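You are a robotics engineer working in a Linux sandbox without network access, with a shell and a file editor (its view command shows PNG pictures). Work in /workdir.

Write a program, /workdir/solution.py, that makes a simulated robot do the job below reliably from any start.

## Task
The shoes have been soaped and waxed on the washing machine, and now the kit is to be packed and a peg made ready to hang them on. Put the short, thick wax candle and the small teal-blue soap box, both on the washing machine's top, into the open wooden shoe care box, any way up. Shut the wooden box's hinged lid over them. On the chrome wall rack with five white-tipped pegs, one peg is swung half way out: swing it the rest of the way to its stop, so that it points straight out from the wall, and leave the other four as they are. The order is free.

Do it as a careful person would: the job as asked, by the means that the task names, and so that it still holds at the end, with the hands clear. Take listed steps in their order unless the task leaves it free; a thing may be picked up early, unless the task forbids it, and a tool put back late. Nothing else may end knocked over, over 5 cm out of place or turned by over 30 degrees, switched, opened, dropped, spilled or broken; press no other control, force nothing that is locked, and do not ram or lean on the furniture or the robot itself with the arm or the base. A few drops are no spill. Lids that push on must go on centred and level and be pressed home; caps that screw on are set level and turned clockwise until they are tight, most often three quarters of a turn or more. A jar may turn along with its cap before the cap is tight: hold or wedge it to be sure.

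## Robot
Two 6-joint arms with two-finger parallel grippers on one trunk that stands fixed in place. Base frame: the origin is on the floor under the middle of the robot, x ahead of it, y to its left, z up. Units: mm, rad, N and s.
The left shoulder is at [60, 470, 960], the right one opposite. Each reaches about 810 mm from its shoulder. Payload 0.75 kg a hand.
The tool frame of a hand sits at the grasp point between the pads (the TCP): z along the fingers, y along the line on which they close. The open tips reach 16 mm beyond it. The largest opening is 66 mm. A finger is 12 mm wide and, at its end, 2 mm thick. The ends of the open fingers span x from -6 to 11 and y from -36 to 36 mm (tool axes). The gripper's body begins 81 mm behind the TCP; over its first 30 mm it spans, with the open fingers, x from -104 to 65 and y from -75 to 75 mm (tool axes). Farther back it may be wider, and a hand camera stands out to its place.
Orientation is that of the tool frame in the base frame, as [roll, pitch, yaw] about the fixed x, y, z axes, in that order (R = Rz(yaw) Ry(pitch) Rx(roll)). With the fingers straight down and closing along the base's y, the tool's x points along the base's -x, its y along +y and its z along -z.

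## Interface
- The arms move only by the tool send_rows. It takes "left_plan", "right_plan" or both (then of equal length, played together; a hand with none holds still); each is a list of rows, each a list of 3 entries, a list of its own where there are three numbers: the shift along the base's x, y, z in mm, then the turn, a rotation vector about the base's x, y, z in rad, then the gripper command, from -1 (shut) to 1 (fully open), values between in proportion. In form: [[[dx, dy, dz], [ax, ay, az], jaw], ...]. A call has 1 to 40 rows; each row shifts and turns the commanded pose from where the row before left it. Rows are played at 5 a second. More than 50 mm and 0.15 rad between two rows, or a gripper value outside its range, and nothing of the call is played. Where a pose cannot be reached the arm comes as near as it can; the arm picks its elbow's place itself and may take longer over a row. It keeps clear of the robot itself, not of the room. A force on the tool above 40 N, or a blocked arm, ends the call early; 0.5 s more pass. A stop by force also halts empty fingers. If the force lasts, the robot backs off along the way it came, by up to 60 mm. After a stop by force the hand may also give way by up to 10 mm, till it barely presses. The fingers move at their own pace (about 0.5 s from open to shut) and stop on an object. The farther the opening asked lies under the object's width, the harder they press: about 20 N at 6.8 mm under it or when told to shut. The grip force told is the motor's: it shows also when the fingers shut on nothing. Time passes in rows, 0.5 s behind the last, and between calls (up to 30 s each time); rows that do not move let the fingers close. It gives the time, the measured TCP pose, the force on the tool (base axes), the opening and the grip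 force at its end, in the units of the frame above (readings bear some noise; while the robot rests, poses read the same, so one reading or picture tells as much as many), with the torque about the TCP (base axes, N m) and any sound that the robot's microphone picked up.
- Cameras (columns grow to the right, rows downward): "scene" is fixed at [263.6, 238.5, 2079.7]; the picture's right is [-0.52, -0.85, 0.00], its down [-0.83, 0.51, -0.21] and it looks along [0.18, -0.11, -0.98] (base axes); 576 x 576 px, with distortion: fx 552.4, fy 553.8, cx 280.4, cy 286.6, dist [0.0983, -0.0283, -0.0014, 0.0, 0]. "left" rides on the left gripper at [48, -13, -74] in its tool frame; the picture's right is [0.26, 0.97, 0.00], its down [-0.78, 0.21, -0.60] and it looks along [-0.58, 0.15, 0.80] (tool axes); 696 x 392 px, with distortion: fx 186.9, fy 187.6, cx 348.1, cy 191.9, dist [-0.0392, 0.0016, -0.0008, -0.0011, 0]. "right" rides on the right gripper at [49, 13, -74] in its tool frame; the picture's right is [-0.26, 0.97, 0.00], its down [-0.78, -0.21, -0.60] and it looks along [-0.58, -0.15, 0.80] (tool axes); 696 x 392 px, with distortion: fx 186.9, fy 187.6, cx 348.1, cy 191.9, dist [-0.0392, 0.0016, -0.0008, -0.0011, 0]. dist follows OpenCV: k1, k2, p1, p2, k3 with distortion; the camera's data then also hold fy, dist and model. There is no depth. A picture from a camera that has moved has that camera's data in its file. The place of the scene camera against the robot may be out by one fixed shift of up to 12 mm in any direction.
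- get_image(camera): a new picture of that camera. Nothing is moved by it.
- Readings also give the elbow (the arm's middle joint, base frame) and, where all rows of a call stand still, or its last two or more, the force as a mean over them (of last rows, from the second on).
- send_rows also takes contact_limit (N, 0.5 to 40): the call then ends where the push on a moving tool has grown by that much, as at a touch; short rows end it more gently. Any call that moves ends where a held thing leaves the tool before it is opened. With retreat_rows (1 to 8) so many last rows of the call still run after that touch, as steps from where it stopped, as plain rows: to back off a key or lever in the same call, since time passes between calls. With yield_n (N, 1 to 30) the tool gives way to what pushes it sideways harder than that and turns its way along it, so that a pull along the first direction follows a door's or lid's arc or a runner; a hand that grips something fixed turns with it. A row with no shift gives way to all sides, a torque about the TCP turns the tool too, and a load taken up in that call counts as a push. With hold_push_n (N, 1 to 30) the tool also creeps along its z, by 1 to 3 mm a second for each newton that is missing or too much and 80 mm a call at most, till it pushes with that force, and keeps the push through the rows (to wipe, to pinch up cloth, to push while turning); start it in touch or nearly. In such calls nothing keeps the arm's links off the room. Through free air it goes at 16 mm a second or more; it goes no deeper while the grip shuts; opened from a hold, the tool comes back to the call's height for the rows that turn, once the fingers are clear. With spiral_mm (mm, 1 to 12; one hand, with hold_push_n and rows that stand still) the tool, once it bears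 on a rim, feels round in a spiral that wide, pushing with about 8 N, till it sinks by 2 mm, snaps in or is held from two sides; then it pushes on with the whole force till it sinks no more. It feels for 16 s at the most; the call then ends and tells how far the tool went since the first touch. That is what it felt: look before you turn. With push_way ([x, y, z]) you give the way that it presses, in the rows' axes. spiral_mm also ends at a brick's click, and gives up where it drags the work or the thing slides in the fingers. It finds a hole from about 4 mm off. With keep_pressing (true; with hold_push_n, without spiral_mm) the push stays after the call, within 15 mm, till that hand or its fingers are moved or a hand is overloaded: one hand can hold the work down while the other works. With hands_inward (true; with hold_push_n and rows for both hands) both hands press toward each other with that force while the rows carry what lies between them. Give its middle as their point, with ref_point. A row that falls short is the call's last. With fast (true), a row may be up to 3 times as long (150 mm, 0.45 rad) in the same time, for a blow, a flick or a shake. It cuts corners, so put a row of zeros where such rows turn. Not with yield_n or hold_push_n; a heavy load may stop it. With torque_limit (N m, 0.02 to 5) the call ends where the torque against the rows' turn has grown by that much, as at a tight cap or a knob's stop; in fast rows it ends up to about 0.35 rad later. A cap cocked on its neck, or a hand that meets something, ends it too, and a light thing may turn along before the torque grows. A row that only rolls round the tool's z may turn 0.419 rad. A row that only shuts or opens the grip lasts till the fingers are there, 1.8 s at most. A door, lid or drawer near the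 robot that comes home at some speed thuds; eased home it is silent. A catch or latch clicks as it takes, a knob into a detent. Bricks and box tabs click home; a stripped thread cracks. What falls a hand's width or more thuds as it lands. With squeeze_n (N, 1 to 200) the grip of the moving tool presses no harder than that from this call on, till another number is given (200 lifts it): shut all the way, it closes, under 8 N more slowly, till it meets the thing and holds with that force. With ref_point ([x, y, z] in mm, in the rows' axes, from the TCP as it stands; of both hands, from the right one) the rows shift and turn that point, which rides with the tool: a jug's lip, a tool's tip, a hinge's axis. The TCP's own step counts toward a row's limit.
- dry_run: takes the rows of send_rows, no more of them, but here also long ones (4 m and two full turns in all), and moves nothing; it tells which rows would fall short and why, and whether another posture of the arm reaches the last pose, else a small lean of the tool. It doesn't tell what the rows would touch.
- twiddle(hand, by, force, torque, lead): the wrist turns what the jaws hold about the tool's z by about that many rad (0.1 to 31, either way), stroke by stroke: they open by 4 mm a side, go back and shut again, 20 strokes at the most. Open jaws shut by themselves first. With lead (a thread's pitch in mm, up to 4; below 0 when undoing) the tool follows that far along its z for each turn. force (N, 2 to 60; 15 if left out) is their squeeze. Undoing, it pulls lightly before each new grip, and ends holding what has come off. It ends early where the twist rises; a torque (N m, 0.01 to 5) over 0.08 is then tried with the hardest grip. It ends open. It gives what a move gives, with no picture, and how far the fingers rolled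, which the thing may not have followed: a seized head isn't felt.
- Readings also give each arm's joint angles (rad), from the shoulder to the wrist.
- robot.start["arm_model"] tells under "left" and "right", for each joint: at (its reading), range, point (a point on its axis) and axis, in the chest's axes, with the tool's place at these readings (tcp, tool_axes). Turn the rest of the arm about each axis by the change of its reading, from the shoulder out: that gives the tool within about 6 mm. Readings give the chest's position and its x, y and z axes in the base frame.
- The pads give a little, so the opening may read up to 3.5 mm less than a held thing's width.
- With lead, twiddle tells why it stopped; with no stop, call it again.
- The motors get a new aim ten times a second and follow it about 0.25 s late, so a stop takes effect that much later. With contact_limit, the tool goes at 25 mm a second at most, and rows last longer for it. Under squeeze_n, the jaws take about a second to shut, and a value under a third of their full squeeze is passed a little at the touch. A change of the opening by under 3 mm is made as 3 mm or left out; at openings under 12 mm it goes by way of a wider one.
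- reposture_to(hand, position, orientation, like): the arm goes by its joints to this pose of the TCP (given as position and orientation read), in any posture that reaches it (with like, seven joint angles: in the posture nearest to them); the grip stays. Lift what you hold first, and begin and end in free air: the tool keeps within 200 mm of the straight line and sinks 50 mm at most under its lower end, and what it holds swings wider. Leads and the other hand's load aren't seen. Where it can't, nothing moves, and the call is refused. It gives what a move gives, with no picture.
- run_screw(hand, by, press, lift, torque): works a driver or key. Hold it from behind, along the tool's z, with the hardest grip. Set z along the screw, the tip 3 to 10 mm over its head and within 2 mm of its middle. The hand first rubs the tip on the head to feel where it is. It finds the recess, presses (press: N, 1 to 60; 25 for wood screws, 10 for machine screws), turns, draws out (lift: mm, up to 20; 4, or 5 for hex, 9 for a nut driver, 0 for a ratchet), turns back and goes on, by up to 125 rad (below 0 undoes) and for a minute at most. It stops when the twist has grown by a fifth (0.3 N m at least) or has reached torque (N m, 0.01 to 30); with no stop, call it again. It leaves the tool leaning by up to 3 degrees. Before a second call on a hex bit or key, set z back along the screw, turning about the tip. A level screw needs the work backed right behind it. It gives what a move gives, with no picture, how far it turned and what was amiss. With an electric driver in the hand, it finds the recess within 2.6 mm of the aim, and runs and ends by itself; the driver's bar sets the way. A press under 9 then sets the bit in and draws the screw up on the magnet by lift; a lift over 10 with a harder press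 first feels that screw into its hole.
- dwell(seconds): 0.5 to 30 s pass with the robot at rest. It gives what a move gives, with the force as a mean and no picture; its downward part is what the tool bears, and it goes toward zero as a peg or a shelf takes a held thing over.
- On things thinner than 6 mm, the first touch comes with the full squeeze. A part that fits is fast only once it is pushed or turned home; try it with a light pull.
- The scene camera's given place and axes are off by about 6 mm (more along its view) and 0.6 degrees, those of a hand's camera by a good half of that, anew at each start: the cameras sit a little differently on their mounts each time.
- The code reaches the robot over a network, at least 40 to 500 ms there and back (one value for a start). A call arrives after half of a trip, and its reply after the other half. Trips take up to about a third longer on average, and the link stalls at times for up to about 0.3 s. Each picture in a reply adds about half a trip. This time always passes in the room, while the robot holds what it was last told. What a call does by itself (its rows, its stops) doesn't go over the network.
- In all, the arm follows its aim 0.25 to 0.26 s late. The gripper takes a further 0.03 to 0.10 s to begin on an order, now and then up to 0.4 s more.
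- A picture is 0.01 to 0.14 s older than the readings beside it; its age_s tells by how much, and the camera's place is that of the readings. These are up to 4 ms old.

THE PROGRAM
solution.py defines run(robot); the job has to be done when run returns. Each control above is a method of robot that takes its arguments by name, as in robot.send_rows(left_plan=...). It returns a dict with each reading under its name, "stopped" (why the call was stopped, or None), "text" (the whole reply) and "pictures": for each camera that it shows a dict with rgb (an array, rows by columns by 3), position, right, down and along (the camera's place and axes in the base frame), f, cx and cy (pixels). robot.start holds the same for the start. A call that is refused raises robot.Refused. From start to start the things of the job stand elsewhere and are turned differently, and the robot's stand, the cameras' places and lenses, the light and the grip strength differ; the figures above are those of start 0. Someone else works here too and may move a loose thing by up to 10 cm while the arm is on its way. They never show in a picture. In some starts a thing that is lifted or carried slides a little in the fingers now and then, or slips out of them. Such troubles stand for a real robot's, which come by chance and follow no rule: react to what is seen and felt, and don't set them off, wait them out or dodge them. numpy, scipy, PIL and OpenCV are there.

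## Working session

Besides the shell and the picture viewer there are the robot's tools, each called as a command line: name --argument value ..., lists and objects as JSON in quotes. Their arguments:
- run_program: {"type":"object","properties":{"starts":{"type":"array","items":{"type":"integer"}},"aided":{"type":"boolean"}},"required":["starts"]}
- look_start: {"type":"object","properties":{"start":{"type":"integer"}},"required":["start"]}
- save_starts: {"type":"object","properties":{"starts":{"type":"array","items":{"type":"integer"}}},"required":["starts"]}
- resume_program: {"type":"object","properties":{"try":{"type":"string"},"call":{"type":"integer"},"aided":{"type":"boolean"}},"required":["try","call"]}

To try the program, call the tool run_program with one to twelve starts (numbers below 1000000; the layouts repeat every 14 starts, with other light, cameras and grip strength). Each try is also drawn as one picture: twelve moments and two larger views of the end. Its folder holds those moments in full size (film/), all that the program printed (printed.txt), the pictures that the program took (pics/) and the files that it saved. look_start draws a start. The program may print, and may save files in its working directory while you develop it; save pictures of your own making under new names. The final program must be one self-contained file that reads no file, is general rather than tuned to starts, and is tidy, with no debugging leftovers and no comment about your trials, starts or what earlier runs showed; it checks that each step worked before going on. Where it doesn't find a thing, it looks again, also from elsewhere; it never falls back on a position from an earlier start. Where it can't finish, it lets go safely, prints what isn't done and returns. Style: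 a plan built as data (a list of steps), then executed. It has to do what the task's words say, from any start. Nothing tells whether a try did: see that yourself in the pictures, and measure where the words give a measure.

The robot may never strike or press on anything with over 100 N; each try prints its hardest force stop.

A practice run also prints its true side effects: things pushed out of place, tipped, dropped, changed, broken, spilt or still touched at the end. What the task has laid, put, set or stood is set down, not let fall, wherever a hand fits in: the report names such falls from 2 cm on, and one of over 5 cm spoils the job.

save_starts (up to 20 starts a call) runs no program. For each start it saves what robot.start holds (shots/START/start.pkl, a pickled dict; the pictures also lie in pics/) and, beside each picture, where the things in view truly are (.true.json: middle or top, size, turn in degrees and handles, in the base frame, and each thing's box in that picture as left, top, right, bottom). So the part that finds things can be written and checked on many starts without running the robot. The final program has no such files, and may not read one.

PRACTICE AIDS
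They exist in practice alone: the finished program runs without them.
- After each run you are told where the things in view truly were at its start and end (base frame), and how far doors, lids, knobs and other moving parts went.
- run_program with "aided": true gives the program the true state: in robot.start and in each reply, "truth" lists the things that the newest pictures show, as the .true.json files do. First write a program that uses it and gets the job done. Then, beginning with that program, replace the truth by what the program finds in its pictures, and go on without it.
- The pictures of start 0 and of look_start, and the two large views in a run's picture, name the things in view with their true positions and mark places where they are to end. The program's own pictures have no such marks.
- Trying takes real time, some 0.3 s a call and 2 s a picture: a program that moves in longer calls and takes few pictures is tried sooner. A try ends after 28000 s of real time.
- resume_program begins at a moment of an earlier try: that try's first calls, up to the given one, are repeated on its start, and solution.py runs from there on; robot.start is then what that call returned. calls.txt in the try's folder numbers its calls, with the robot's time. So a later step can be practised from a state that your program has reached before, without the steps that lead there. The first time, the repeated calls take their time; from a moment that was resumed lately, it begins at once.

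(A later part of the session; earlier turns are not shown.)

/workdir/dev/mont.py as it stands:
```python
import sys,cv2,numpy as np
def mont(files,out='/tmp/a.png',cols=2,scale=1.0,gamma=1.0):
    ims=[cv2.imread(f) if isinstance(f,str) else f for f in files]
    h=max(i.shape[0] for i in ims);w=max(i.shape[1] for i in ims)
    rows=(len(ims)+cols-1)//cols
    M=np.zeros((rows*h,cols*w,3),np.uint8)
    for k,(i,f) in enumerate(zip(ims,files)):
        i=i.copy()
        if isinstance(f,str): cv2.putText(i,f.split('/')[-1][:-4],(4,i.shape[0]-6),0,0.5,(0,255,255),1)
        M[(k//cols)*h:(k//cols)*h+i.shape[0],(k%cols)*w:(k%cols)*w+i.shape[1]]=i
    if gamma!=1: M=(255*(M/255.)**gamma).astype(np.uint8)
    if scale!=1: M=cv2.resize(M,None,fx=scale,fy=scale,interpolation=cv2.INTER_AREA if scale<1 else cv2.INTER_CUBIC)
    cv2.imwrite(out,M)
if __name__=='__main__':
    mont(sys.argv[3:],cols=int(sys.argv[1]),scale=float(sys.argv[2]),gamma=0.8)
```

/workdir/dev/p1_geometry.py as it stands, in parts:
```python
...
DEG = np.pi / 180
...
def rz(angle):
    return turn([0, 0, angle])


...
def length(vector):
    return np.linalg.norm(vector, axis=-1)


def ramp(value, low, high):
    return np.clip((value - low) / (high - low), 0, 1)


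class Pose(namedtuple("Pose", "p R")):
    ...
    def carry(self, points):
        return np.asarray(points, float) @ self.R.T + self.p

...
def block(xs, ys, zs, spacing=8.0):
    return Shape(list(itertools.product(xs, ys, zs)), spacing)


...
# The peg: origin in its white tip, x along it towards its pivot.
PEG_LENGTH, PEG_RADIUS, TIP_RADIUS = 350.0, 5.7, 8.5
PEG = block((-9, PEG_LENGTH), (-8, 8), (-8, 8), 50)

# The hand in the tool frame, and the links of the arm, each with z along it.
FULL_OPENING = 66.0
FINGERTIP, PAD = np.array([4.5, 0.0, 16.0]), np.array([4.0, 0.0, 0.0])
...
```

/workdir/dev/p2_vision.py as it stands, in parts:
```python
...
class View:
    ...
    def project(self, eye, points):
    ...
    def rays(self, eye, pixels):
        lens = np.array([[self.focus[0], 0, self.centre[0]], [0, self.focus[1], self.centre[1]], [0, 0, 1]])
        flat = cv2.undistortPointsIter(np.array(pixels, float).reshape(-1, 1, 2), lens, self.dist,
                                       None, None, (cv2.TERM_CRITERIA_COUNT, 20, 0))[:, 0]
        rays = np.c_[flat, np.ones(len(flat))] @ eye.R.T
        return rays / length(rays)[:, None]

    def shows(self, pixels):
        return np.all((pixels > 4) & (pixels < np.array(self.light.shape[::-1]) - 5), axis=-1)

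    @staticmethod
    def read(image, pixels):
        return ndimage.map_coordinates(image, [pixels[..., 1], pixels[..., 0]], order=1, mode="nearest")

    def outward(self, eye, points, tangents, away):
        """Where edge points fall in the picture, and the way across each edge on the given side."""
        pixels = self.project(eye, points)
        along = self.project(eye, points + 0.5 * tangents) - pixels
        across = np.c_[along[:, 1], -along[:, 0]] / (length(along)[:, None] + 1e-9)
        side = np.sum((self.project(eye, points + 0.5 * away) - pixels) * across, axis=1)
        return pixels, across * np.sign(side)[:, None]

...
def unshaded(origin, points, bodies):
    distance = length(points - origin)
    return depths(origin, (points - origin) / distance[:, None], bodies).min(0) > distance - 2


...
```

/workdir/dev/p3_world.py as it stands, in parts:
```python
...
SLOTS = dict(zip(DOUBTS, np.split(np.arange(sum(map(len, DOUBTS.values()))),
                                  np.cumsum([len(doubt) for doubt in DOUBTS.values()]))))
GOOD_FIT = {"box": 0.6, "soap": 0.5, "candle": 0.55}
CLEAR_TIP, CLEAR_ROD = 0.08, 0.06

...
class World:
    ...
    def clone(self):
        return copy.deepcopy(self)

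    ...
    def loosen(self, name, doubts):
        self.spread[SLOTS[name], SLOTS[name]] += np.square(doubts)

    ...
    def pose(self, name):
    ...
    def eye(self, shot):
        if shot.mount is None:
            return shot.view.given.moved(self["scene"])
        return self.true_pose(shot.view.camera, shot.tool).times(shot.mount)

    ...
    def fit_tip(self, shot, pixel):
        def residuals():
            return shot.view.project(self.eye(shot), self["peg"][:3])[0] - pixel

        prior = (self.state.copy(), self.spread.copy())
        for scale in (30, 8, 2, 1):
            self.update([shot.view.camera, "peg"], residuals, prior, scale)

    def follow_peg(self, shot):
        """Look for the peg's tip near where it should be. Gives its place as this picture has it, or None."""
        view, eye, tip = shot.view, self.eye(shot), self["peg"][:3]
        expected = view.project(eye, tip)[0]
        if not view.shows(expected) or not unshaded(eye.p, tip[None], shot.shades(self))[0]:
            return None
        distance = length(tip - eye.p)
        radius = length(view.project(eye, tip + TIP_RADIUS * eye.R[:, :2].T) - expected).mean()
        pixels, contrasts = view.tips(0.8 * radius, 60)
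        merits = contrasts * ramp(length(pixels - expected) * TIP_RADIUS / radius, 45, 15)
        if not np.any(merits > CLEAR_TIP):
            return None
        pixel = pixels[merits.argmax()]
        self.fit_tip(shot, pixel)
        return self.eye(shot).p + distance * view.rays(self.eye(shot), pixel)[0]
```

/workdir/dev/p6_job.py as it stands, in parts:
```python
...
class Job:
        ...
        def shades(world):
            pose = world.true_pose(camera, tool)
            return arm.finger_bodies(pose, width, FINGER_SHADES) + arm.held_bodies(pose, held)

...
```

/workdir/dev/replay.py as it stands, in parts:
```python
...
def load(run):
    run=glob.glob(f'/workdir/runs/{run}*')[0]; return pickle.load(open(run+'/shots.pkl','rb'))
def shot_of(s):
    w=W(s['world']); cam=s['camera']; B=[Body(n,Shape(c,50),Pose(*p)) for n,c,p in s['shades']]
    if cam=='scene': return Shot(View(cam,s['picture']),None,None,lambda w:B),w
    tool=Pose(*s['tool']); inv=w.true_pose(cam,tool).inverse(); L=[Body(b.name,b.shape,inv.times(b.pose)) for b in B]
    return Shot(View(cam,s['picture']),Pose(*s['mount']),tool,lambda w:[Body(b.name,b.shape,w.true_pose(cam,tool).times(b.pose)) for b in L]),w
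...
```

```bash
cd /workdir; cat runs/006_start9/trace.txt | cut -c1-220; cat dev/replay.py; cat dev/tplan.py; cat dev/lagfit.py
```

```text
0 LOOK scene top850 lid101 box+0.89[-0.8 16.8] soap+0.83[ 2.5 17.9] candle+0.75[ 0.1 18.3] cpu2
1 LOOK left top848 lid100 box+0.89[-3.4  0.7] soap+0.56[1.5 3. ] candle+0.87[-2.1  2.6] cpu2
2 LOOK scene top848 lid100 box+0.87[-3.3  1.7] soap+0.84[-0.3  2.4] candle+0.75[-2.7  2.5] cpu2
3 LOOK left top848 lid100 box+0.89[-4.   0.1] soap+0.63[1.1 1.5] candle+0.86[-2.6  2.3] cpu2
4 t5 l travel<lookouts 8 [ 323.  350. 1205.] lag [ 3.4  0.1 -9.5] [0.7 2.  0.4] F [ 3. -0. -5.] w 66.0 
5 LOOK left top848 lid100 box+0.96[-3.4  0.1] soap+0.86[0.2 1.2] candle-0.00[-2.5  2.1] cpu3
6 t7 l travel<lookouts 6 [ 301.  255. 1239.] lag [ 0.9 -4.4 -0.4] [ 0.8 -0.5  0.5] F [ 8. -6. 12.] w 66.0 
7 LOOK left top848 lid100 box+0.94[-1.8 -0.3] soap+0.89[-0.2 -0.4] candle-0.00[-2.1  1.7] cpu3
8 t11 l travel<pick 11 [430. 364. 985.] lag [-3.6  1.2  8. ] [ 0.6 -1.6 -0.3] F [ 0. -1.  7.] w 66.0 
9 LOOK left top849 lid100 box-0.56[-2.4 -0.4] soap+0.95[-3.3 -0. ] candle-0.00[-2.3  1.6] cpu4
10 t13 l pick<pack 5 [429. 364. 942.] lag [-1.   0.5  3.8] [ 0.1 -0.6 -0.1] F [ 2. -1.  7.] w 66.0 
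11 LOOK left top850 lid100 box-0.80[-2.5 -0.5] soap+0.90[-3.8 -0.1] candle-0.00[-2.3  1.4] cpu4
TROUBLE in pack ('soap',)
12 t15 l withdraw<recover 4 [426. 365. 954.] lag [ -3.3   1.8 -16.6] [0.8 2.3 0.1] F [  1.  -1. -10.] w 66.0 
13 LOOK left top850 lid100 box-0.80[-2.5 -0.5] soap+0.89[-3.7 -0.1] candle-0.00[-2.3  1.4] cpu4
14 t17 l travel<pick 7 [428. 348. 974.] lag [-2.   0.2  5.8] [ 0.5 -1.1  0.6] F [-18.  -0.  -3.] w 66.0 
15 LOOK left top850 lid100 box-0.32[-2.4 -0.5] soap+0.94[-2.4  0.1] candle-0.46[-2.3  1.4] cpu5
16 t18 l settle<pick 2 [431. 349. 968.] lag [0.2 0.9 0.5] [-0.2  0.1  0.1] F [-18.   1.  -4.] w 66.0 
17 t20 l pick<pack 5 [420. 338. 936.] lag [4.3 2.5 3.4] [-0.3 -0.1  0.2] F [5. 1. 5.] w 66.0 
18 LOOK left top850 lid100 box-0.15[-2.4 -0.4] soap+0.94[-1.9  0.2] candle-0.36[-2.3  1.5] cpu5
19 t21 l settle<pick 1 [416. 333. 931.] lag [-0.3 -2.5 -1.7] [ 0.   0.1 -0. ] F [ 6. -1.  5.] w 66.0 
20 t22 l settle<pick 1 [416. 334. 930.] lag [-0.6 -1.2 -2.4] [ 0.1  0.1 -0.1] F [ 3. -1.  1.] w 66.0 
21 t24 l pick<pack 6 [400. 323. 901.] lag [0.  1.2 2.9] [ 0.3 -0.2 -0.1] F [4. 0. 5.] w 66.0 
22 t24 l settle<pick 1 [400. 322. 898.] lag [-0.4 -0.1  0.1] [ 0.2 -0.2  0. ] F [2. 0. 6.] w 66.0 
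23 t26 l set_opening<pick 2 [400. 322. 898.] lag [-0.3 -0.5 -0.1] [-0.2 -0.   0.1] F [2. 1. 8.] w 40.8 
24 t28 l pick<pack 8 [430. 347. 962.] lag [-1.9 -1.1 -5. ] [-0.3  0.7 -0.1] F [-18.   1.  -5.] w 40.8 
25 t34 l travel<stow 17 [ 459.  181. 1059.] lag [-0.8  0.7 -4. ] [ 0.8  0.7 -0.5] F [-13.  12.  -8.] w 40.8 
26 LOOK scene top850 lid100 box+0.85[-3.  -0.3] candle-0.82[-2.4  1.8] cpu7
27 LOOK left top850 lid100 box+0.87[-2.6 -1.1] candle-0.00[-2.2  1.4] cpu7
28 t35 l settle<stow 1 [ 461.  178. 1062.] lag [ 1.8 -0.9 -1.4] [ 0.  -0.2  0. ] F [-19.  15. -14.] w 40.8 
29 t37 l stow<pack 7 [472. 177. 968.] lag [-1.5 -2.1  3.8] [-0.2 -0.5 -0.1] F [ 1. -2.  4.] w 40.8 
30 t38 l settle<stow 1 [474. 180. 962.] lag [ 0.3  0.6 -2.1] [ 0.1 -0.3  0.2] F [-8.  6. -1.] w 40.8 
31 t40 l set_down<stow 6 [479. 180. 926.] lag [0.2 0.6 1.3] [ 0.1 -0.1  0.1] F [-1. -1.  3.] w 40.8 
32 t42 l set_opening<set_down 2 [479. 180. 926.] lag [0.2 0.6 1.2] [ 0.1 -0.1  0.1] F [-5.  4. -2.] w 53.6 
33 t44 l stow<pack 9 [ 464.  180. 1044.] lag [  4.2   0.3 -19.3] [1.6 1.6 0.4] F [-1.  1. -8.] w 53.6 
34 LOOK left top850 lid100 box+0.89[-0.5 -1.3] soap+0.66[-0.3 -0.3] candle-0.00[-1.6  1.3] cpu7
35 LOOK left top850 lid99 box+0.90[-0.4 -1.4] soap+0.66[-0.3 -0.3] candle-0.00[-1.6  1.3] cpu8
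36 LOOK scene top850 lid100 box+0.85[-1.1 -1. ] soap-0.00[-0.5 -0.1] candle-0.84[-1.5  1.3] cpu8
37 t47 l set_opening<travel 2 [ 463.  180. 1045.] lag [ 1.9  0.2 -8.6] [0.7 0.7 0.2] F [-3.  3. -2.] w 65.6 
38 t52 l travel<lookouts 19 [ 326.  346. 1223.] lag [ 5.7 -3.7  8.1] [ 0.1  2.9 -0.3] F [10. -6. 11.] w 65.6 
39 LOOK left top850 lid100 box+0.96[-2.3 -1.2] soap+0.93[-0.9 -3. ] candle-0.00[-1.7  1.2] cpu9
40 t54 l travel<lookouts 6 [ 301.  259. 1243.] lag [ 1.5 -0.9  3.3] [ 0.6  1.3 -0.4] F [ 9. -6. 12.] w 65.6 
41 LOOK left top850 lid100 box+0.94[-1.1 -1.7] soap+0.88[ 0.1 -3.6] candle-0.00[-1.6  1.1] cpu9
42 t58 l travel<lookouts 14 [ 396.  330. 1165.] lag [-4.   0.7  5.3] [-0.7  1.4 -0.1] F [-15.   6. -14.] w 65.6 
43 LOOK left top850 lid100 box+0.93[-1.5 -0.2] soap+0.92[-1.5 -0.8] candle+0.71[-3.3 -0.3] cpu9
44 t64 l travel<pick 26 [314. 342. 963.] lag [-2.   2.5 -0.6] [ 1.4  1.8 -0.2] F [14. -5.  2.] w 65.6 
45 LOOK left top850 lid100 box-0.58[-1.4 -0.4] soap-0.00[-1.4 -1. ] candle+0.88[-2.2 -0.6] cpu10
46 t65 l settle<pick 2 [316. 339. 965.] lag [-0.4 -0.4 -1. ] [-0.2 -0.1  0.3] F [12. -6.  2.] w 65.6 
47 t66 l pick<pack 4 [318. 333. 935.] lag [0.7 0.6 8.2] [-0.7 -1.6  0.4] F [2. 1. 7.] w 65.6 
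48 LOOK left top850 lid100 box-0.40[-1.3 -0.9] soap-0.00[-1.4 -1.4] candle+0.88[-2.1 -1.3] cpu10
49 t68 l settle<pick 3 [314. 332. 924.] lag [-2.8  0.6 -2.8] [-0.4  0.   0.1] F [-8.  4. -1.] w 65.6 
50 t68 l settle<pick 1 [316. 332. 925.] lag [-1.2  0.4 -1.2] [ 0.4  0.  -0.5] F [-10.   6.  -4.] w 65.6 
51 t70 l pick<pack 6 [320. 324. 891.] lag [ 2.6 -0.5  3.6] [0.  0.  0.1] F [ 1. -1.  7.] w 65.6 
52 t71 l settle<pick 1 [318. 324. 887.] lag [ 0.8 -0.2  0.1] [-0.   0.   0.1] F [2. 1. 7.] w 65.6 
53 t73 l set_opening<pick 2 [317. 324. 887.] lag [ 0.  -0.6 -0.3] [0.1 0.  0. ] F [-2.  3.  6.] w 42.4 
54 t75 l pick<pack 8 [313. 338. 953.] lag [ -3.7  -1.  -13.5] [ 0.9  1.9 -0.4] F [  2.  -2. -11.] w 42.4 
55 t81 l travel<stow 11 [ 403.  192. 1040.] lag [1.  0.  0.3] [-0.2 -0.4 -0.4] F [-15.  14.  -9.] w 42.4 
56 LOOK scene top850 lid100 box+0.86[-1.4 -0.7] soap-0.83[-1.5 -1.5] cpu13
57 LOOK left top850 lid100 box+0.88[-2.8 -2. ] soap+0.57[-2.1  0. ] cpu13
58 t83 l stow<pack 8 [400. 201. 941.] lag [-0.6 -1.7  0.4] [ 0.1  0.1 -0.4] F [ 5. -4.  4.] w 42.4 
59 t85 l set_down<stow 7 [400. 208. 906.] lag [-0.1 -0.4  5.4] [-0.5 -0.5 -0. ] F [ 1. -2.  5.] w 42.4 
60 t87 l set_opening<set_down 2 [400. 208. 906.] lag [-0.2 -0.3  4.9] [-0.6 -0.5 -0. ] F [-3.  2. -1.] w 55.6 
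61 t90 l stow<pack 9 [ 403.  192. 1028.] lag [  3.3   1.2 -11.5] [1.1 0.6 0.3] F [-4.  4. -9.] w 55.6 
62 LOOK left top850 lid100 box+0.89[-3.4 -2.6] soap+0.63[-2.8  1.8] candle+0.81[-1.5 -2.7] cpu13
63 t91 l set_opening<travel 2 [ 403.  191. 1030.] lag [ 0.8 -0.8 -4.2] [0.4 0.3 0.1] F [-4.  4. -7.] w 0.0 
64 t97 l travel<shut_lid 23 [ 355.    9. 1116.] lag [1.1 0.5 4.1] [0.6 2.2 0.4] F [-15.  23. -16.] w 0.0 
65 t102 l shut_lid<_attempt2 23 [ 357.  233. 1005.] lag [-2.2 -0.1 10.2] [-0.3  0.7 -0.4] F [-0. -1.  7.] w 0.0 
66 t104 l shut_lid<_attempt2 8 [358. 233. 994.] lag [-0.9 -0.4 -0.4] [-0.5  0.4 -0.3] F [-4.  2.  8.] w 0.0  heard: thud
67 t106 l shut_lid<_attempt2 6 [ 355.  235. 1045.] lag [  2.1  -2.5 -18.6] [1.6 2.1 0.1] F [ 1. -2. -9.] w 0.0 
68 t108 l set_opening<shut_lid 2 [ 355.  235. 1046.] lag [ 1.  -1.5 -9. ] [0.7 1.  0. ] F [-3.  2. -3.] w 66.0 
69 t110 l travel<lookouts 8 [ 324.  349. 1211.] lag [ 4.3 -1.1 -3.9] [ 0.2  1.  -0.3] F [ 1. -3. -9.] w 66.0 
   find_lid (True, np.float64(0.2))
71 t114 l travel<take_peg 17 [ 465.  197. 1178.] lag [-2.1  4.4  8.9] [-0.4 -0.1 -1.3] F [-1.  0.  3.] w 66.0 
   follow_peg [ 560.   190.9 1169.5]
   follow_peg [ 560.4  191.5 1169.7]
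   see_peg (array([ 560.2,  191.5, 1169.7]), np.float64(-44.5), 45.0)
74 t116 l take_peg<swing_peg 5 [ 518.  182. 1167.] lag [-3.1 -0.1 -2.6] [ 0.7  0.6 -1.1] F [-12.   7.  -3.] w 66.0 
75 t118 l settle<take_peg 2 [ 522.  182. 1170.] lag [ 0.8 -0.4  0.5] [ 0.1  0.1 -0.4] F [-10.  10.  -2.] w 66.0 
   follow_peg [ 556.4  186.7 1177.2]
77 t119 l take_peg<swing_peg 5 [ 576.  172. 1169.] lag [ 0.8 -0.2 -0.6] [-0.1  0.1  0.3] F [-14.   8.  -4.] w 66.0 
78 t120 l set_opening<take_peg 2 [ 578.  172. 1166.] lag [ 2.4  0.4 -4.1] [0.1 0.2 0.3] F [-10.   5.  -0.] w 9.6 
79 t125 l carry_peg<g 19 [ 485.  -26. 1165.] lag [ 4.1  2.6 -5.1] [ 0.4 -0.1  0.7] F [-12.  18.  -0.] w 9.6 
80 t126 l carry_peg<g 3 [ 484.  -35. 1165.] lag [ 4.2  2.7 -5.3] [ 0.5 -0.2  0.8] F [-12.  18.  -0.] w 9.6 
81 t127 l carry_peg<g 3 [ 484.  -43. 1165.] lag [ 4.1  2.5 -5.2] [ 0.8 -0.   0.9] F [-13.  19.  -0.] w 9.6 
82 t128 l carry_peg<g 3 [ 484.  -52. 1165.] lag [ 4.3  2.2 -5.2] [ 0.8 -0.1  0.9] F [-13.  20.   0.] w 9.6 
83 t130 l carry_peg<g 3 [ 484.  -61. 1165.] lag [ 4.3  2.5 -5.2] [ 0.6 -0.1  0.8] F [-12.  19.   1.] w 9.6 
84 t131 l carry_peg<g 3 [ 484.  -69. 1164.] lag [ 4.5  2.2 -5.6] [ 0.9 -0.1  0.9] F [-11.  20.   0.] w 9.6 
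85 t132 l carry_peg<g 3 [ 485.  -78. 1165.] lag [ 4.5  2.3 -5.4] [0.9 0.  0.7] F [-12.  19.   0.] w 9.6 
86 t133 l carry_peg<g 3 [ 486.  -84. 1164.] lag [ 4.7  4.6 -5.8] [ 1.1 -0.2  1. ] F [-2.  1.  0.] w 9.6 stopped in row 3 (left hand): the force on the tool passed its limit at 40 N (the readings are from after the stop);
87 t134 l carry_peg<g 3 [ 485.  -84. 1164.] lag [ 4.7  2.7 -5.7] [ 0.9 -0.2  0.9] F [ 1. -5.  1.] w 9.6  stops so far: 1, the hardest at 40 N
   carry_peg (True, array([ 461.1,  -85.3, 1169.9]), np.float64(5.2))
88 t136 l set_opening<swing_peg 2 [ 486.  -84. 1164.] lag [ 4.8  2.8 -6.3] [ 1.1 -0.   0.9] F [-4.  8. -3.] w 66.0  stops so far: 1, the hardest at 40 N
89 t138 l swing_peg<_attempt2 8 [ 395.  -29. 1156.] lag [ 2.5 -5.  -8.8] [ 1.1  0.5 -0. ] F [ 10. -18.   1.] w 66.0  stops so far: 1, the hardest at 40 N
   follow_peg [ 459.6  -81.3 1168.7]
   follow_peg None
   see_peg (array([ 459.7,  -81.5, 1169.5]), np.float64(4.7), 95.0)
92 t144 l travel<park 22 [ 302.  477. 1172.] lag [ 1.5  6.6 13.9] [2.4 1.5 1.1] F [ 4. -1. -4.] w 66.0  stops so far: 1, the hardest at 40 N
exec(''.join(open('/workdir/dev/'+f).read() for f in ['p1_geometry.py','p2_vision.py','p3_world.py','p4_arm.py','p5_plans.py']))
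import pickle,sys,glob
from mont import mont
np.set_printoptions(precision=1,suppress=True,linewidth=200)
def W(d):
    w=World(); w.__dict__.update(copy.deepcopy(d)); return w
def load(run):
    run=glob.glob(f'/workdir/runs/{run}*')[0]; return pickle.load(open(run+'/shots.pkl','rb'))
def shot_of(s):
    w=W(s['world']); cam=s['camera']; B=[Body(n,Shape(c,50),Pose(*p)) for n,c,p in s['shades']]
    if cam=='scene': return Shot(View(cam,s['picture']),None,None,lambda w:B),w
    tool=Pose(*s['tool']); inv=w.true_pose(cam,tool).inverse(); L=[Body(b.name,b.shape,inv.times(b.pose)) for b in B]
    return Shot(View(cam,s['picture']),Pose(*s['mount']),tool,lambda w:[Body(b.name,b.shape,w.true_pose(cam,tool).times(b.pose)) for b in L]),w
def paint(s,shot,worlds):
    im=np.ascontiguousarray((255*(np.asarray(s['picture']['rgb'])[:,:,::-1]/255.)**0.75).astype(np.uint8))
    for w,col in zip(worlds,[(0,0,255),(0,255,0)]):
        for n in('box','soap','candle'):
            if n in w.known:
                for p in w.outline(shot,n)[2]: cv2.circle(im,tuple(p.round().astype(int)),1,col,-1)
        if 'peg' in w.known:
            for p in shot.view.project(w.eye(shot),w.pose('peg').carry([[d,0,0] for d in range(0,351,35)])): cv2.circle(im,tuple(p.round().astype(int)),2,col,1)
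    cv2.putText(im,f"{s['n']} {s['camera']}",(4,im.shape[0]-6),0,0.6,(0,255,255),1)
    return im
if __name__=='__main__':
    S=load(sys.argv[1]); ims=[]
    for s in S:
        if str(s['n']) in sys.argv[2:]:
            shot,w=shot_of(s); im=paint(s,shot,[w]+([W(s['after'])] if 'after' in s else []))
            ims.append(im if im.shape[0]<400 else cv2.resize(im,(392,392),interpolation=cv2.INTER_AREA))
    mont(ims,cols=2)
exec(''.join(open(f).read() for f in ['p1_geometry.py','p2_vision.py','p3_world.py','p4_arm.py','p5_plans.py']))
import lib,time,sys
np.set_printoptions(precision=0,suppress=True,linewidth=200)
class Fake:
    def __init__(s,start): s.start=start
def put(arm,pose):
    q=arm.solve(pose); arm.joints=q; arm.read=arm.aim=pose
def way(arm,goal):
    t=time.time()
    try: w=arm.find_way(goal)
    except Trouble as e: put(arm,goal); return 'FAIL '+str(e)
    r=min(arm.room(p,held=arm.held) for p in w); put(arm,goal)
    return f'way({len(w)},{r:.0f},zmax{max(p.p[2] for p in w):.0f},{time.time()-t:.1f}s)'
def desc(p): return f'{p.p} yaw{bearing(-p.R[:,0])/DEG:.0f} pit{np.arcsin(p.R[2,0])/DEG:.0f} rol{np.arcsin(p.R[2,1])/DEG:.0f}'
def planted(i):
    s=lib.load(i); th=lib.truth(i); w=World()
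    b=th['shoe care box']; w.plant('box',np.r_[b['centre'][:2],b['yaw']*DEG])
    for n,k in(('soap','laundry soap box'),('candle','pillar candle')): w.plant(n,np.r_[th[k]['centre'][:2],th[k]['yaw']*DEG,0],np.eye(3))
    w.plant('peg',np.r_[np.array(th['second towel arm']['pivot'])+[-247.5,247.5,0],-45*DEG])
    return s,w
if __name__=='__main__':
  for i in map(int,sys.argv[1:]):
    s,w=planted(i); arm=Arm(Fake(s),w,'left'); right=Arm(Fake(s),w,'right'); print('==',i)
    try:
      for name in('soap','candle'):
        t=time.time(); g=plan_grasp(arm,name); sp=grasp_room(arm,g,25); tool=w.pose(name).times(g.tool); arm.width=g.opening
        d=next((d for d in(80,110,150,190,230) if arm.room(tool.backed(d),g.opening)>=ROOMY),80)
        print(name,'grasp',desc(tool)[16:],f'op{g.opening:.0f} spare{sp:.0f} {time.time()-t:.1f}s hover{d}',way(arm,tool.backed(d)))
        arm.held=g.held; arm.width=g.width; w.known.discard(name); put(arm,tool.backed(80))
        t=time.time(); spot=plan_spot(arm,g.width+RELEASE_SLACK,name=='soap'); sp=spot_room(arm,spot,g.width+RELEASE_SLACK); tool=w.pose('box').times(spot)
        print('   spot',spot.p,desc(tool)[16:],f'spare{sp:.0f} {time.time()-t:.1f}s',way(arm,tool.backed(SPOT_HOVER)))
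        th=tool.times(arm.held.pose); w.plant(name,np.r_[th.p[:2],bearing(th.R[:,0]),9],np.eye(3)); arm.held=None
      t=time.time(); poses=plan_lid(arm); arm.width=0
      print('   lid',way(arm,poses[0]),end=' ')
      put(arm,poses[-1].backed(70)); w.plant('lid',0); arm.width=66
      t=time.time(); st,sw=plan_swing(arm,1); print('peg',np.array(st)/DEG,round(sw/DEG),f'{time.time()-t:.1f}s',way(arm,peg_grasp(arm,st).backed(PEG_HOVER)))
    except Trouble as e: print('TROUBLE',e)
import pickle,sys,glob,numpy as np
from base0 import fk,ik,Rot
np.set_printoptions(precision=1,suppress=True,linewidth=200)
def data(run,width):
    st,M=pickle.load(open(glob.glob(f'/workdir/runs/{run}*')[0]+'/moves.pkl','rb')); h='left'
    p=np.array(st[h+'_position']); R=Rot.from_euler('xyz',st[h+'_orientation']).as_matrix(); q=ik(h,p,R); b=np.zeros(6); out=[]
    for n,k,r in M:
        if h+'_plan' not in k: continue
        if r['stopped'] or 'hold_push_n' in k: break
        for d,w,_ in k[h+'_plan']:
            p=p+d; R=Rot.from_rotvec(w).as_matrix()@R; q1=ik(h,p,R)
            if q1 is None: return out
            b=np.clip(b+(q1-q)/width,-1,1); q=q1
        out.append((n,q,b.copy(),np.delete(r[h+'_joint angles'],2)-q))
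    return out
if __name__=='__main__':
  for run in sys.argv[1:]:
    for width in(0.005,0.01,0.02):
        D=data(run,width); B=np.array([d[2] for d in D]); E=1000*np.array([d[3] for d in D]); s=''
        for j in range(6):
            A=np.c_[B[:,j],np.ones(len(B))]; c=np.linalg.lstsq(A,E[:,j],rcond=None)[0]; s+=f' | f{-c[0]:.1f} m{c[1]:.1f} sd{E[:,j].std():.1f}>{(E[:,j]-A@c).std():.1f}'
        print(run,width,len(D),s)
```

```bash
cd /workdir/dev; cat > dbg3.py <<'E'
import sys
from replay import *
S=load(sys.argv[1]); ims=[]
for s in S:
    if str(s['n']) in sys.argv[2:]:
        shot,w=shot_of(s); v=shot.view; eye=w.eye(shot); tip=w['peg'][:3].copy()
        im=np.ascontiguousarray(np.asarray(s['picture']['rgb'])[:,:,::-1]); k=4
        e=v.project(eye,tip)[0]; w2=w.clone(); r=w2.follow_peg(shot)
        print(s['n'],s['camera'],'exp',e,'dist',length(tip-eye.p),'res',r,'after',w2['peg'][:3],'hand',w[s['camera']][:3],w2[s['camera']][:3],w[s['camera']][3:]/DEG,w2[s['camera']][3:]/DEG,'sd',np.sqrt(np.diag(w.spread))[SLOTS['peg']], s['truth'].get('second towel arm'))
        im=cv2.resize(im,None,fx=k,fy=k,interpolation=cv2.INTER_CUBIC)
        def mark(p,c): cv2.circle(im,tuple(((p+0.5)*k-0.5).round().astype(int)),4,c,1)
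        for p in v.project(eye,w.pose('peg').carry([[d,0,0] for d in range(0,351,22)])): mark(p,(0,0,255))
        if r is not None: mark(v.project(w2.eye(shot),r)[0],(255,0,0))
        for p in v.project(w2.eye(shot),w2.pose('peg').carry([[d,0,0] for d in range(0,351,22)])): mark(p,(0,255,0))
        x,y=(e*k).astype(int); x=np.clip(x,300,im.shape[1]-300); y=np.clip(y,200,im.shape[0]-200)
        ims.append(im[y-200:y+200,x-300:x+300])
mont(ims,cols=2)
E
python3 dbg3.py 006 72 73 76 91
```

```text
72 scene exp [150.4 325.5] dist 915.7948369166146 res [ 560.   190.9 1169.5] after [ 560.   190.9 1169.6] hand [ 1.  -9.2 -1.8] [ 1.1 -9.2 -1.8] [-0.4  0.1  0.4] [-0.4  0.1  0.4] sd [9.1 8.9 4.1 0. ] {'name': 'second towel arm', 'centre': [704.0, 56.0, 1165.0], 'handles': [[612.0, 148.0, 1165.0]], 'moves': 'turns', 'axis': [0.0, 0.0, 1.0], 'pivot': [810.0, -50.0, 1165.0], 'now': 45.0, 'shut_open': [0.0, 95.0]}
73 left exp [343.6 102.8] dist 168.05056885528467 res [ 560.7  192.1 1169.7] after [ 560.7  192.1 1169.7] hand [-0.  -0.1  0.4] [-0.1 -0.2  0.3] [-0.4 -0.3 -0.3] [-0.4 -0.3 -0.3] sd [9.1 8.9 4.1 0. ] {'name': 'second towel arm', 'centre': [704.0, 56.0, 1165.0], 'handles': [[612.0, 148.0, 1165.0]], 'moves': 'turns', 'axis': [0.0, 0.0, 1.0], 'pivot': [810.0, -50.0, 1165.0], 'now': 45.0, 'shut_open': [0.0, 95.0]}
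76 left exp [354.2 125.3] dist 111.13882752999899 res [ 556.4  186.7 1177.2] after [ 560.   191.4 1169.9] hand [-0.2 -0.4  0.2] [-0.  -0.3 -0.1] [-0.4 -0.3 -0.5] [-0.5 -0.3 -0.5] sd [4.1 3.5 3.3 0. ] {'name': 'second towel arm', 'centre': [704.0, 56.0, 1165.0], 'handles': [[612.0, 148.0, 1165.0]], 'moves': 'turns', 'axis': [0.0, 0.0, 1.0], 'pivot': [810.0, -50.0, 1165.0], 'now': 45.0, 'shut_open': [0.0, 95.0]}
91 left exp [362.9 144.3] dist 168.22657602106372 res None after [ 461.1  -85.3 1169.9] hand [-0. -0. -0.] [-0. -0. -0.] [-0.3 -0.2 -0.4] [-0.3 -0.2 -0.4] sd [9.4 9.4 5.4 0. ] {'name': 'second towel arm', 'centre': [661.0, -63.0, 1165.0], 'handles': [[531.0, -74.0, 1165.0]], 'moves': 'turns', 'axis': [0.0, 0.0, 1.0], 'pivot': [810.0, -50.0, 1165.0], 'now': 95.0, 'shut_open': [0.0, 95.0]}
```

View /tmp/a.png

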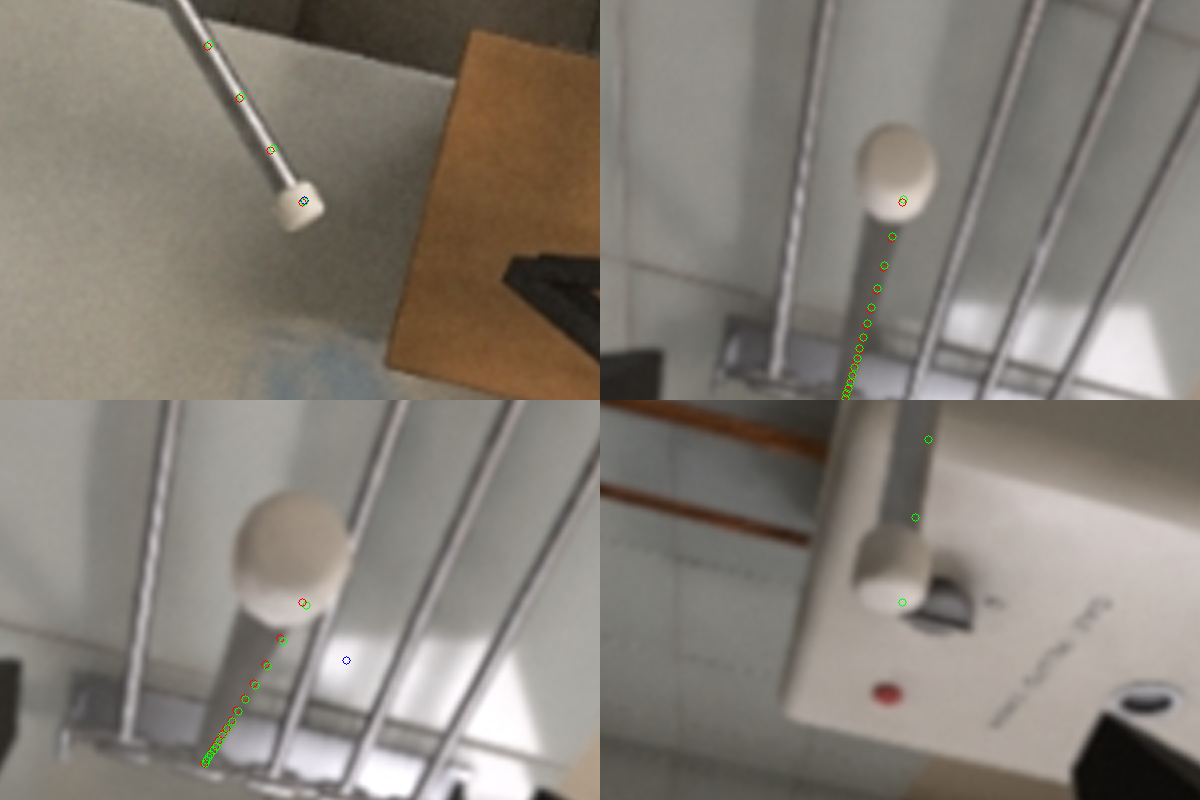

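```bash
cd /workdir/dev; python3 - <<'E'
import re
def sub(f,a,b):
    s=open(f).read(); assert s.count(a)==1,(f,a,s.count(a)); open(f,'w').write(s.replace(a,b))
sub('p1_geometry.py','''PEG = block((-9, PEG_LENGTH), (-8, 8), (-8, 8), 50)
''','''PEG = block((-9, PEG_LENGTH), (-8, 8), (-8, 8), 50)
TIP = np.array([(x, radius * np.cos(a), radius * np.sin(a)) for a in np.arange(36) * 10 * DEG
                for x, radius in ((-7, 6.5), (-5, TIP_RADIUS), (5, TIP_RADIUS), (7, 6.5))])
''')
sub('p1_geometry.py','350.0, 5.7, 8.5','350.0, 5.7, 8.2')
sub('p2_vision.py','''    @staticmethod
    def spots(''','''    def match(self, pixels, across, shifts):
        """For each shift of an outline: how much of it then lies on edges that run its way."""
        places, (nx, ny) = pixels + shifts[:, None], across.T
        normal = tangential = 0
        for channel in np.log(self.rgb).transpose(2, 0, 1):
            dy, dx = (self.read(slope, places) for slope in np.gradient(channel))
            normal, tangential = normal + (dx * nx + dy * ny) ** 2, tangential + (dx * ny - dy * nx) ** 2
        strength = np.maximum(np.sqrt(normal) - 1.5 * np.sqrt(tangential), 0)
        return np.mean(strength / (strength + 0.03), axis=1)

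    @staticmethod
    def spots(''')
s=open('p3_world.py').read()
s=s[:s.index('    def follow_peg(')]+'''    def follow_peg(self, shot):
        """Look for the outline of the peg's end near where it should be. Gives the tip as this picture has it, or None."""
        view, eye, peg = shot.view, self.eye(shot), self.pose("peg")
        expected, cap = view.project(eye, peg.p)[0], view.project(eye, peg.carry(TIP))
        if not view.shows(cap).all() or not unshaded(eye.p, peg.p[None], shot.shades(self))[0]:
            return None
        around = np.array([rz(a)[:2, 0] for a in np.arange(32) * np.pi / 16])
        parts = [(cap[(cap @ around.T).argmax(0)], around)]
        rod, flank = peg.carry(np.outer(np.linspace(18, 60, 8), [1, 0, 0])), np.cross(peg.R[:, 0], peg.p - eye.p)
        for away in np.outer([1, -1], flank / length(flank)):
            parts.append(view.outward(eye, rod + PEG_RADIUS * away, peg.R[:, 0], away))
        scale = length(parts[0][0] - expected).mean() / TIP_RADIUS
        shifts = np.mgrid[-28:29, -28:29].reshape(2, -1).T
        scores = view.match(*map(np.concatenate, zip(*parts)), scale * shifts) * ramp(length(shifts), 120, -30) / 0.8
        self.dbg = (scores.max(), scores[length(shifts - shifts[scores.argmax()]) > 6].max(), shifts[scores.argmax()])
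        if scores.max() < CLEAR_OUTLINE:
            return None
        pixel = expected + scale * shifts[scores.argmax()]
        self.fit_tip(shot, pixel)
        return self.eye(shot).p + length(peg.p - eye.p) * view.rays(self.eye(shot), pixel)[0]
'''
s=s.replace("CLEAR_TIP, CLEAR_ROD = 0.08, 0.06","CLEAR_TIP, CLEAR_ROD, CLEAR_OUTLINE = 0.08, 0.06, 0.3")
open('p3_world.py','w').write(s)
sub('dbg3.py',"r=w2.follow_peg(shot)","w2.loosen('peg',[5,5,4,0]); r=w2.follow_peg(shot); print(getattr(w2,'dbg',0) and ['%.2f'%x for x in w2.dbg[:2]],getattr(w2,'dbg',[0]*3)[2])")
sub('dbg3.py',", s['truth'].get('second towel arm'))",")")
E
python3 dbg3.py 006 72 73 76 90 91
```

```text
['0.71', '0.34'] [-1  2]
72 scene exp [150.4 325.5] dist 915.7948369166146 res [ 561.   193.9 1169.8] after [ 561.   193.8 1169.7] hand [ 1.  -9.2 -1.8] [ 1.  -9.4 -1.9] [-0.4  0.1  0.4] [-0.4  0.1  0.4] sd [9.1 8.9 4.1 0. ]
['0.61', '0.35'] [-1 -5]
73 left exp [343.6 102.8] dist 168.05056885528467 res [ 562.2  195.2 1168.2] after [ 562.2  195.1 1168.3] hand [-0.  -0.1  0.4] [-0.2 -0.6  1. ] [-0.4 -0.3 -0.3] [-0.4 -0.6 -0.5] sd [9.1 8.9 4.1 0. ]
['0.46', '0.37'] [-1 -5]
76 left exp [354.2 125.3] dist 111.13882752999899 res [ 562.1  195.4 1167.7] after [ 561.6  193.5 1168.3] hand [-0.2 -0.4  0.2] [-0.5 -0.9  0.7] [-0.4 -0.3 -0.5] [-0.3 -0.2 -0.3] sd [4.1 3.5 3.3 0. ]
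['0.81', '0.37'] [0 4]
90 scene exp [262.5 155.6] dist 934.2663816497493 res [ 460.2  -81.4 1168.8] after [ 460.2  -81.5 1169.5] hand [ 1.1 -8.9 -1.8] [ 1.2 -9.2 -1.7] [-0.4  0.1  0.4] [-0.4  0.1  0.4] sd [9.4 9.4 5.4 0. ]
['0.50', '0.49'] [-2 -6]
91 left exp [362.9 144.3] dist 168.22657602106372 res [ 465.2  -82.8 1167.5] after [ 465.2  -83.  1167.7] hand [-0. -0. -0.] [-0.6 -0.4  0.8] [-0.3 -0.2 -0.4] [-0.6 -0.7 -0.7] sd [9.4 9.4 5.4 0. ]
```

View /tmp/a.png

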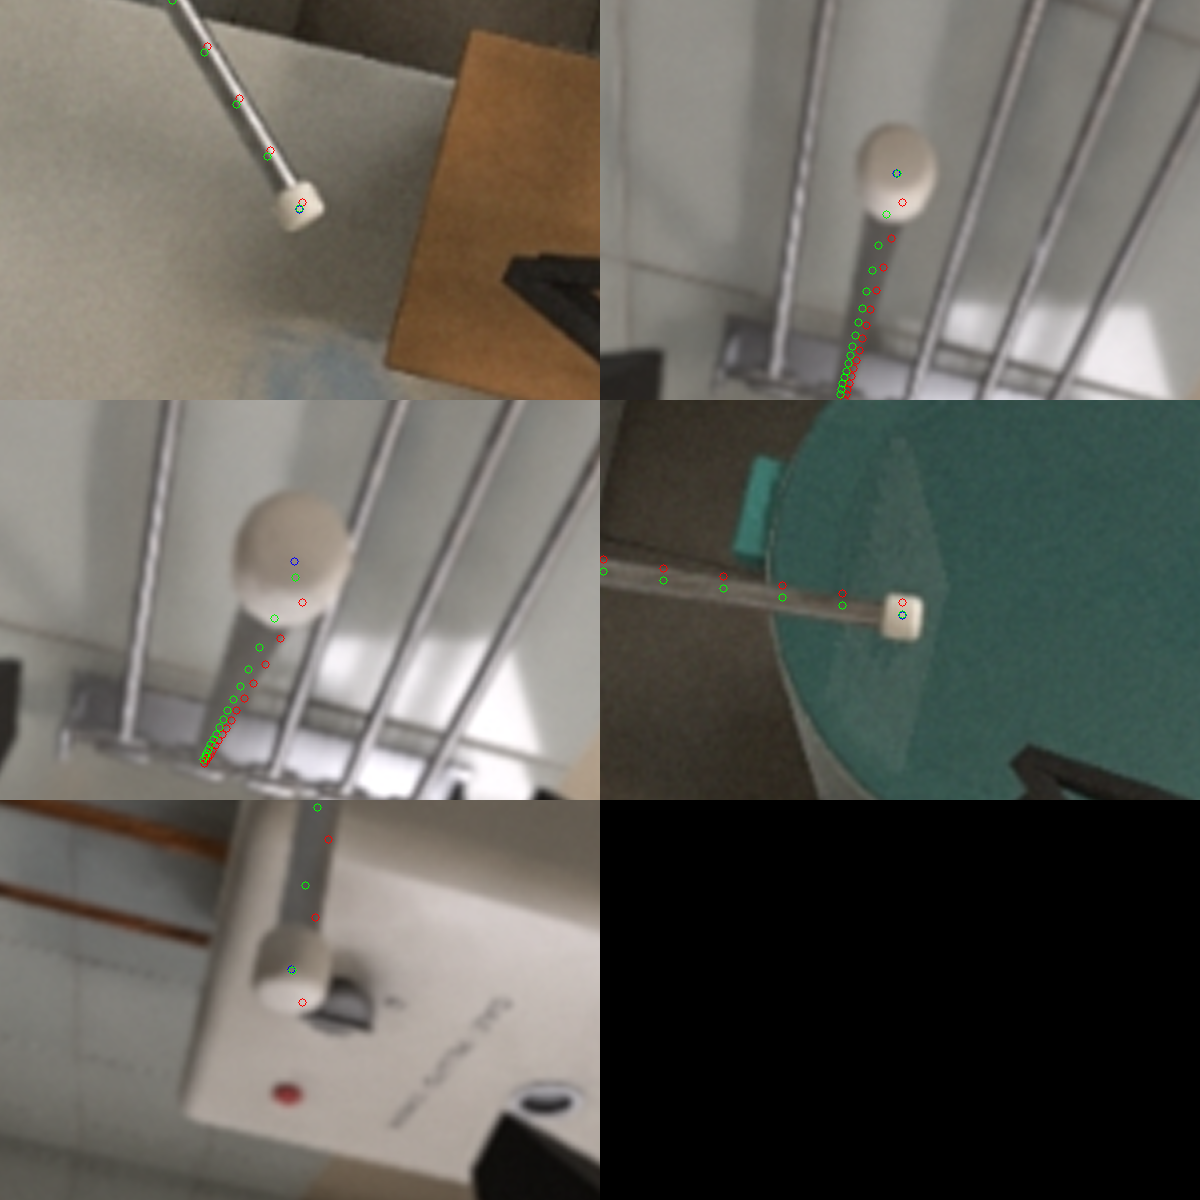

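```bash
cd /workdir/dev; cat > dbg4.py <<'E'
from replay import *
S=[s for s in load('006') if s['n'] in (72,73,76,90,91)]
for R,L,c in [(8.2,7,1.7),(8.2,8,1.7),(8.6,7,1.7),(8.6,8,2),(9,8,2),(9,8,3),(9,7,3),(8.5,8,3),(8.5,9,3),(8,8,2),(9,9,4)]:
    TIP=np.array([(x, radius * np.cos(a), radius * np.sin(a)) for a in np.arange(36) * 10 * DEG for x, radius in ((-L, R-c), (-L+c, R), (L-c, R), (L, R-c))])
    out=''
    for s in S:
        shot,w=shot_of(s); view, eye, peg = shot.view, w.eye(shot), w.pose("peg")
        expected, cap = view.project(eye, peg.p)[0], view.project(eye, peg.carry(TIP))
        around = np.array([rz(a)[:2, 0] for a in np.arange(32) * np.pi / 16])
        parts = [(cap[(cap @ around.T).argmax(0)], around)]
        rod, flank = peg.carry(np.outer(np.linspace(18, 60, 8), [1, 0, 0])), np.cross(peg.R[:, 0], peg.p - eye.p)
        for away in np.outer([1, -1], flank / length(flank)): parts.append(view.outward(eye, rod + PEG_RADIUS * away, peg.R[:, 0], away))
        scale = length(parts[0][0] - expected).mean() / TIP_RADIUS
        shifts = np.mgrid[-28:29, -28:29].reshape(2, -1).T
        a,b,d=[view.match(*p,scale*shifts) for p in parts]
        sc=a*np.sqrt(np.sqrt((b+0.1)*(d+0.1)))* ramp(length(shifts), 120, -30) / 0.8
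        k=sc.argmax(); out+=f' | {sc[k]:.2f}/{sc[length(shifts-shifts[k])>6].max():.2f} cap{a[k]:.2f} rod{b[k]:.1f},{d[k]:.1f}'
    print(R,L,c,out)
E
python3 dbg4.py
```

```text
8.2 7 1.7  | 0.62/0.19 cap0.68 rod0.8,0.7 | 0.51/0.21 cap0.65 rod0.5,0.6 | 0.34/0.23 cap0.49 rod0.4,0.4 | 0.78/0.21 cap0.88 rod0.8,0.7 | 0.39/0.33 cap0.48 rod0.5,0.8
8.2 8 1.7  | 0.48/0.19 cap0.51 rod0.8,0.8 | 0.45/0.24 cap0.58 rod0.5,0.6 | 0.28/0.22 cap0.43 rod0.4,0.4 | 0.73/0.19 cap0.83 rod0.7,0.7 | 0.33/0.31 cap0.55 rod0.8,0.1
8.6 7 1.7  | 0.61/0.20 cap0.67 rod0.8,0.8 | 0.46/0.22 cap0.56 rod0.6,0.7 | 0.28/0.21 cap0.37 rod0.6,0.5 | 0.77/0.20 cap0.87 rod0.8,0.7 | 0.41/0.31 cap0.52 rod0.5,0.8
8.6 8 2  | 0.48/0.19 cap0.52 rod0.8,0.8 | 0.42/0.22 cap0.50 rod0.6,0.7 | 0.26/0.23 cap0.34 rod0.6,0.5 | 0.76/0.19 cap0.86 rod0.7,0.7 | 0.32/0.32 cap0.41 rod0.4,0.8
9 8 2  | 0.47/0.21 cap0.50 rod0.8,0.8 | 0.35/0.22 cap0.42 rod0.6,0.7 | 0.24/0.21 cap0.38 rod0.3,0.6 | 0.75/0.19 cap0.85 rod0.7,0.8 | 0.30/0.26 cap0.53 rod0.8,0.0
9 8 3  | 0.55/0.19 cap0.60 rod0.8,0.8 | 0.40/0.23 cap0.49 rod0.6,0.7 | 0.25/0.22 cap0.33 rod0.6,0.5 | 0.74/0.18 cap0.84 rod0.7,0.7 | 0.38/0.32 cap0.49 rod0.4,0.8
9 7 3  | 0.65/0.18 cap0.72 rod0.8,0.7 | 0.46/0.23 cap0.55 rod0.6,0.7 | 0.30/0.22 cap0.39 rod0.6,0.5 | 0.72/0.21 cap0.83 rod0.7,0.8 | 0.39/0.33 cap0.48 rod0.5,0.8
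8.5 8 3  | 0.59/0.18 cap0.65 rod0.8,0.7 | 0.49/0.23 cap0.63 rod0.5,0.6 | 0.29/0.23 cap0.38 rod0.6,0.5 | 0.77/0.19 cap0.87 rod0.8,0.7 | 0.45/0.32 cap0.55 rod0.5,0.8
8.5 9 3  | 0.42/0.18 cap0.47 rod0.8,0.7 | 0.44/0.22 cap0.53 rod0.6,0.7 | 0.27/0.22 cap0.35 rod0.6,0.5 | 0.68/0.19 cap0.77 rod0.7,0.7 | 0.33/0.31 cap0.42 rod0.4,0.8
8 8 2  | 0.50/0.19 cap0.55 rod0.8,0.8 | 0.49/0.21 cap0.63 rod0.5,0.6 | 0.34/0.24 cap0.49 rod0.4,0.4 | 0.75/0.18 cap0.84 rod0.7,0.7 | 0.36/0.34 cap0.45 rod0.5,0.8
9 9 4  | 0.44/0.18 cap0.47 rod0.8,0.8 | 0.40/0.23 cap0.49 rod0.6,0.7 | 0.25/0.22 cap0.33 rod0.6,0.5 | 0.66/0.18 cap0.76 rod0.8,0.7 | 0.37/0.31 cap0.48 rod0.4,0.8
```

```bash
cd /workdir/dev; sed -i 's/^for R,L,c in .*/for R,L,c in [(8,7,2),(8,6.5,2),(8,6,1.5),(7.6,7,2),(8,7,2.6),(8.2,7,2.6),(7.6,6.5,2),(8,7.4,3)]:/' dbg4.py; python3 dbg4.py
```

```text
8 7 2  | 0.64/0.18 cap0.72 rod0.8,0.7 | 0.53/0.22 cap0.67 rod0.5,0.7 | 0.38/0.23 cap0.53 rod0.5,0.4 | 0.78/0.23 cap0.88 rod0.8,0.7 | 0.40/0.33 cap0.49 rod0.5,0.8
8 6.5 2  | 0.68/0.19 cap0.77 rod0.8,0.6 | 0.54/0.23 cap0.68 rod0.5,0.7 | 0.38/0.24 cap0.53 rod0.5,0.4 | 0.76/0.19 cap0.88 rod0.7,0.8 | 0.36/0.32 cap0.44 rod0.6,0.7
8 6 1.5  | 0.69/0.20 cap0.75 rod0.8,0.8 | 0.54/0.23 cap0.68 rod0.5,0.7 | 0.38/0.24 cap0.53 rod0.5,0.4 | 0.73/0.19 cap0.84 rod0.7,0.8 | 0.36/0.32 cap0.50 rod0.3,0.8
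7.6 7 2  | 0.64/0.19 cap0.73 rod0.8,0.6 | 0.52/0.23 cap0.66 rod0.5,0.7 | 0.31/0.27 cap0.62 rod0.3,0.1 | 0.79/0.23 cap0.89 rod0.7,0.8 | 0.39/0.33 cap0.48 rod0.6,0.7
8 7 2.6  | 0.69/0.18 cap0.78 rod0.8,0.6 | 0.54/0.22 cap0.68 rod0.5,0.7 | 0.38/0.24 cap0.53 rod0.5,0.4 | 0.76/0.24 cap0.87 rod0.7,0.8 | 0.37/0.32 cap0.45 rod0.6,0.7
8.2 7 2.6  | 0.69/0.18 cap0.78 rod0.8,0.6 | 0.55/0.22 cap0.69 rod0.5,0.7 | 0.37/0.22 cap0.52 rod0.5,0.4 | 0.76/0.24 cap0.87 rod0.7,0.8 | 0.38/0.32 cap0.47 rod0.6,0.8
7.6 6.5 2  | 0.69/0.18 cap0.75 rod0.7,0.9 | 0.50/0.24 cap0.62 rod0.5,0.7 | 0.31/0.29 cap0.59 rod0.4,0.1 | 0.78/0.24 cap0.89 rod0.7,0.8 | 0.37/0.31 cap0.45 rod0.6,0.7
8 7.4 3  | 0.68/0.18 cap0.77 rod0.8,0.6 | 0.54/0.22 cap0.68 rod0.5,0.7 | 0.38/0.24 cap0.53 rod0.5,0.4 | 0.76/0.23 cap0.86 rod0.7,0.8 | 0.39/0.33 cap0.47 rod0.6,0.7
```

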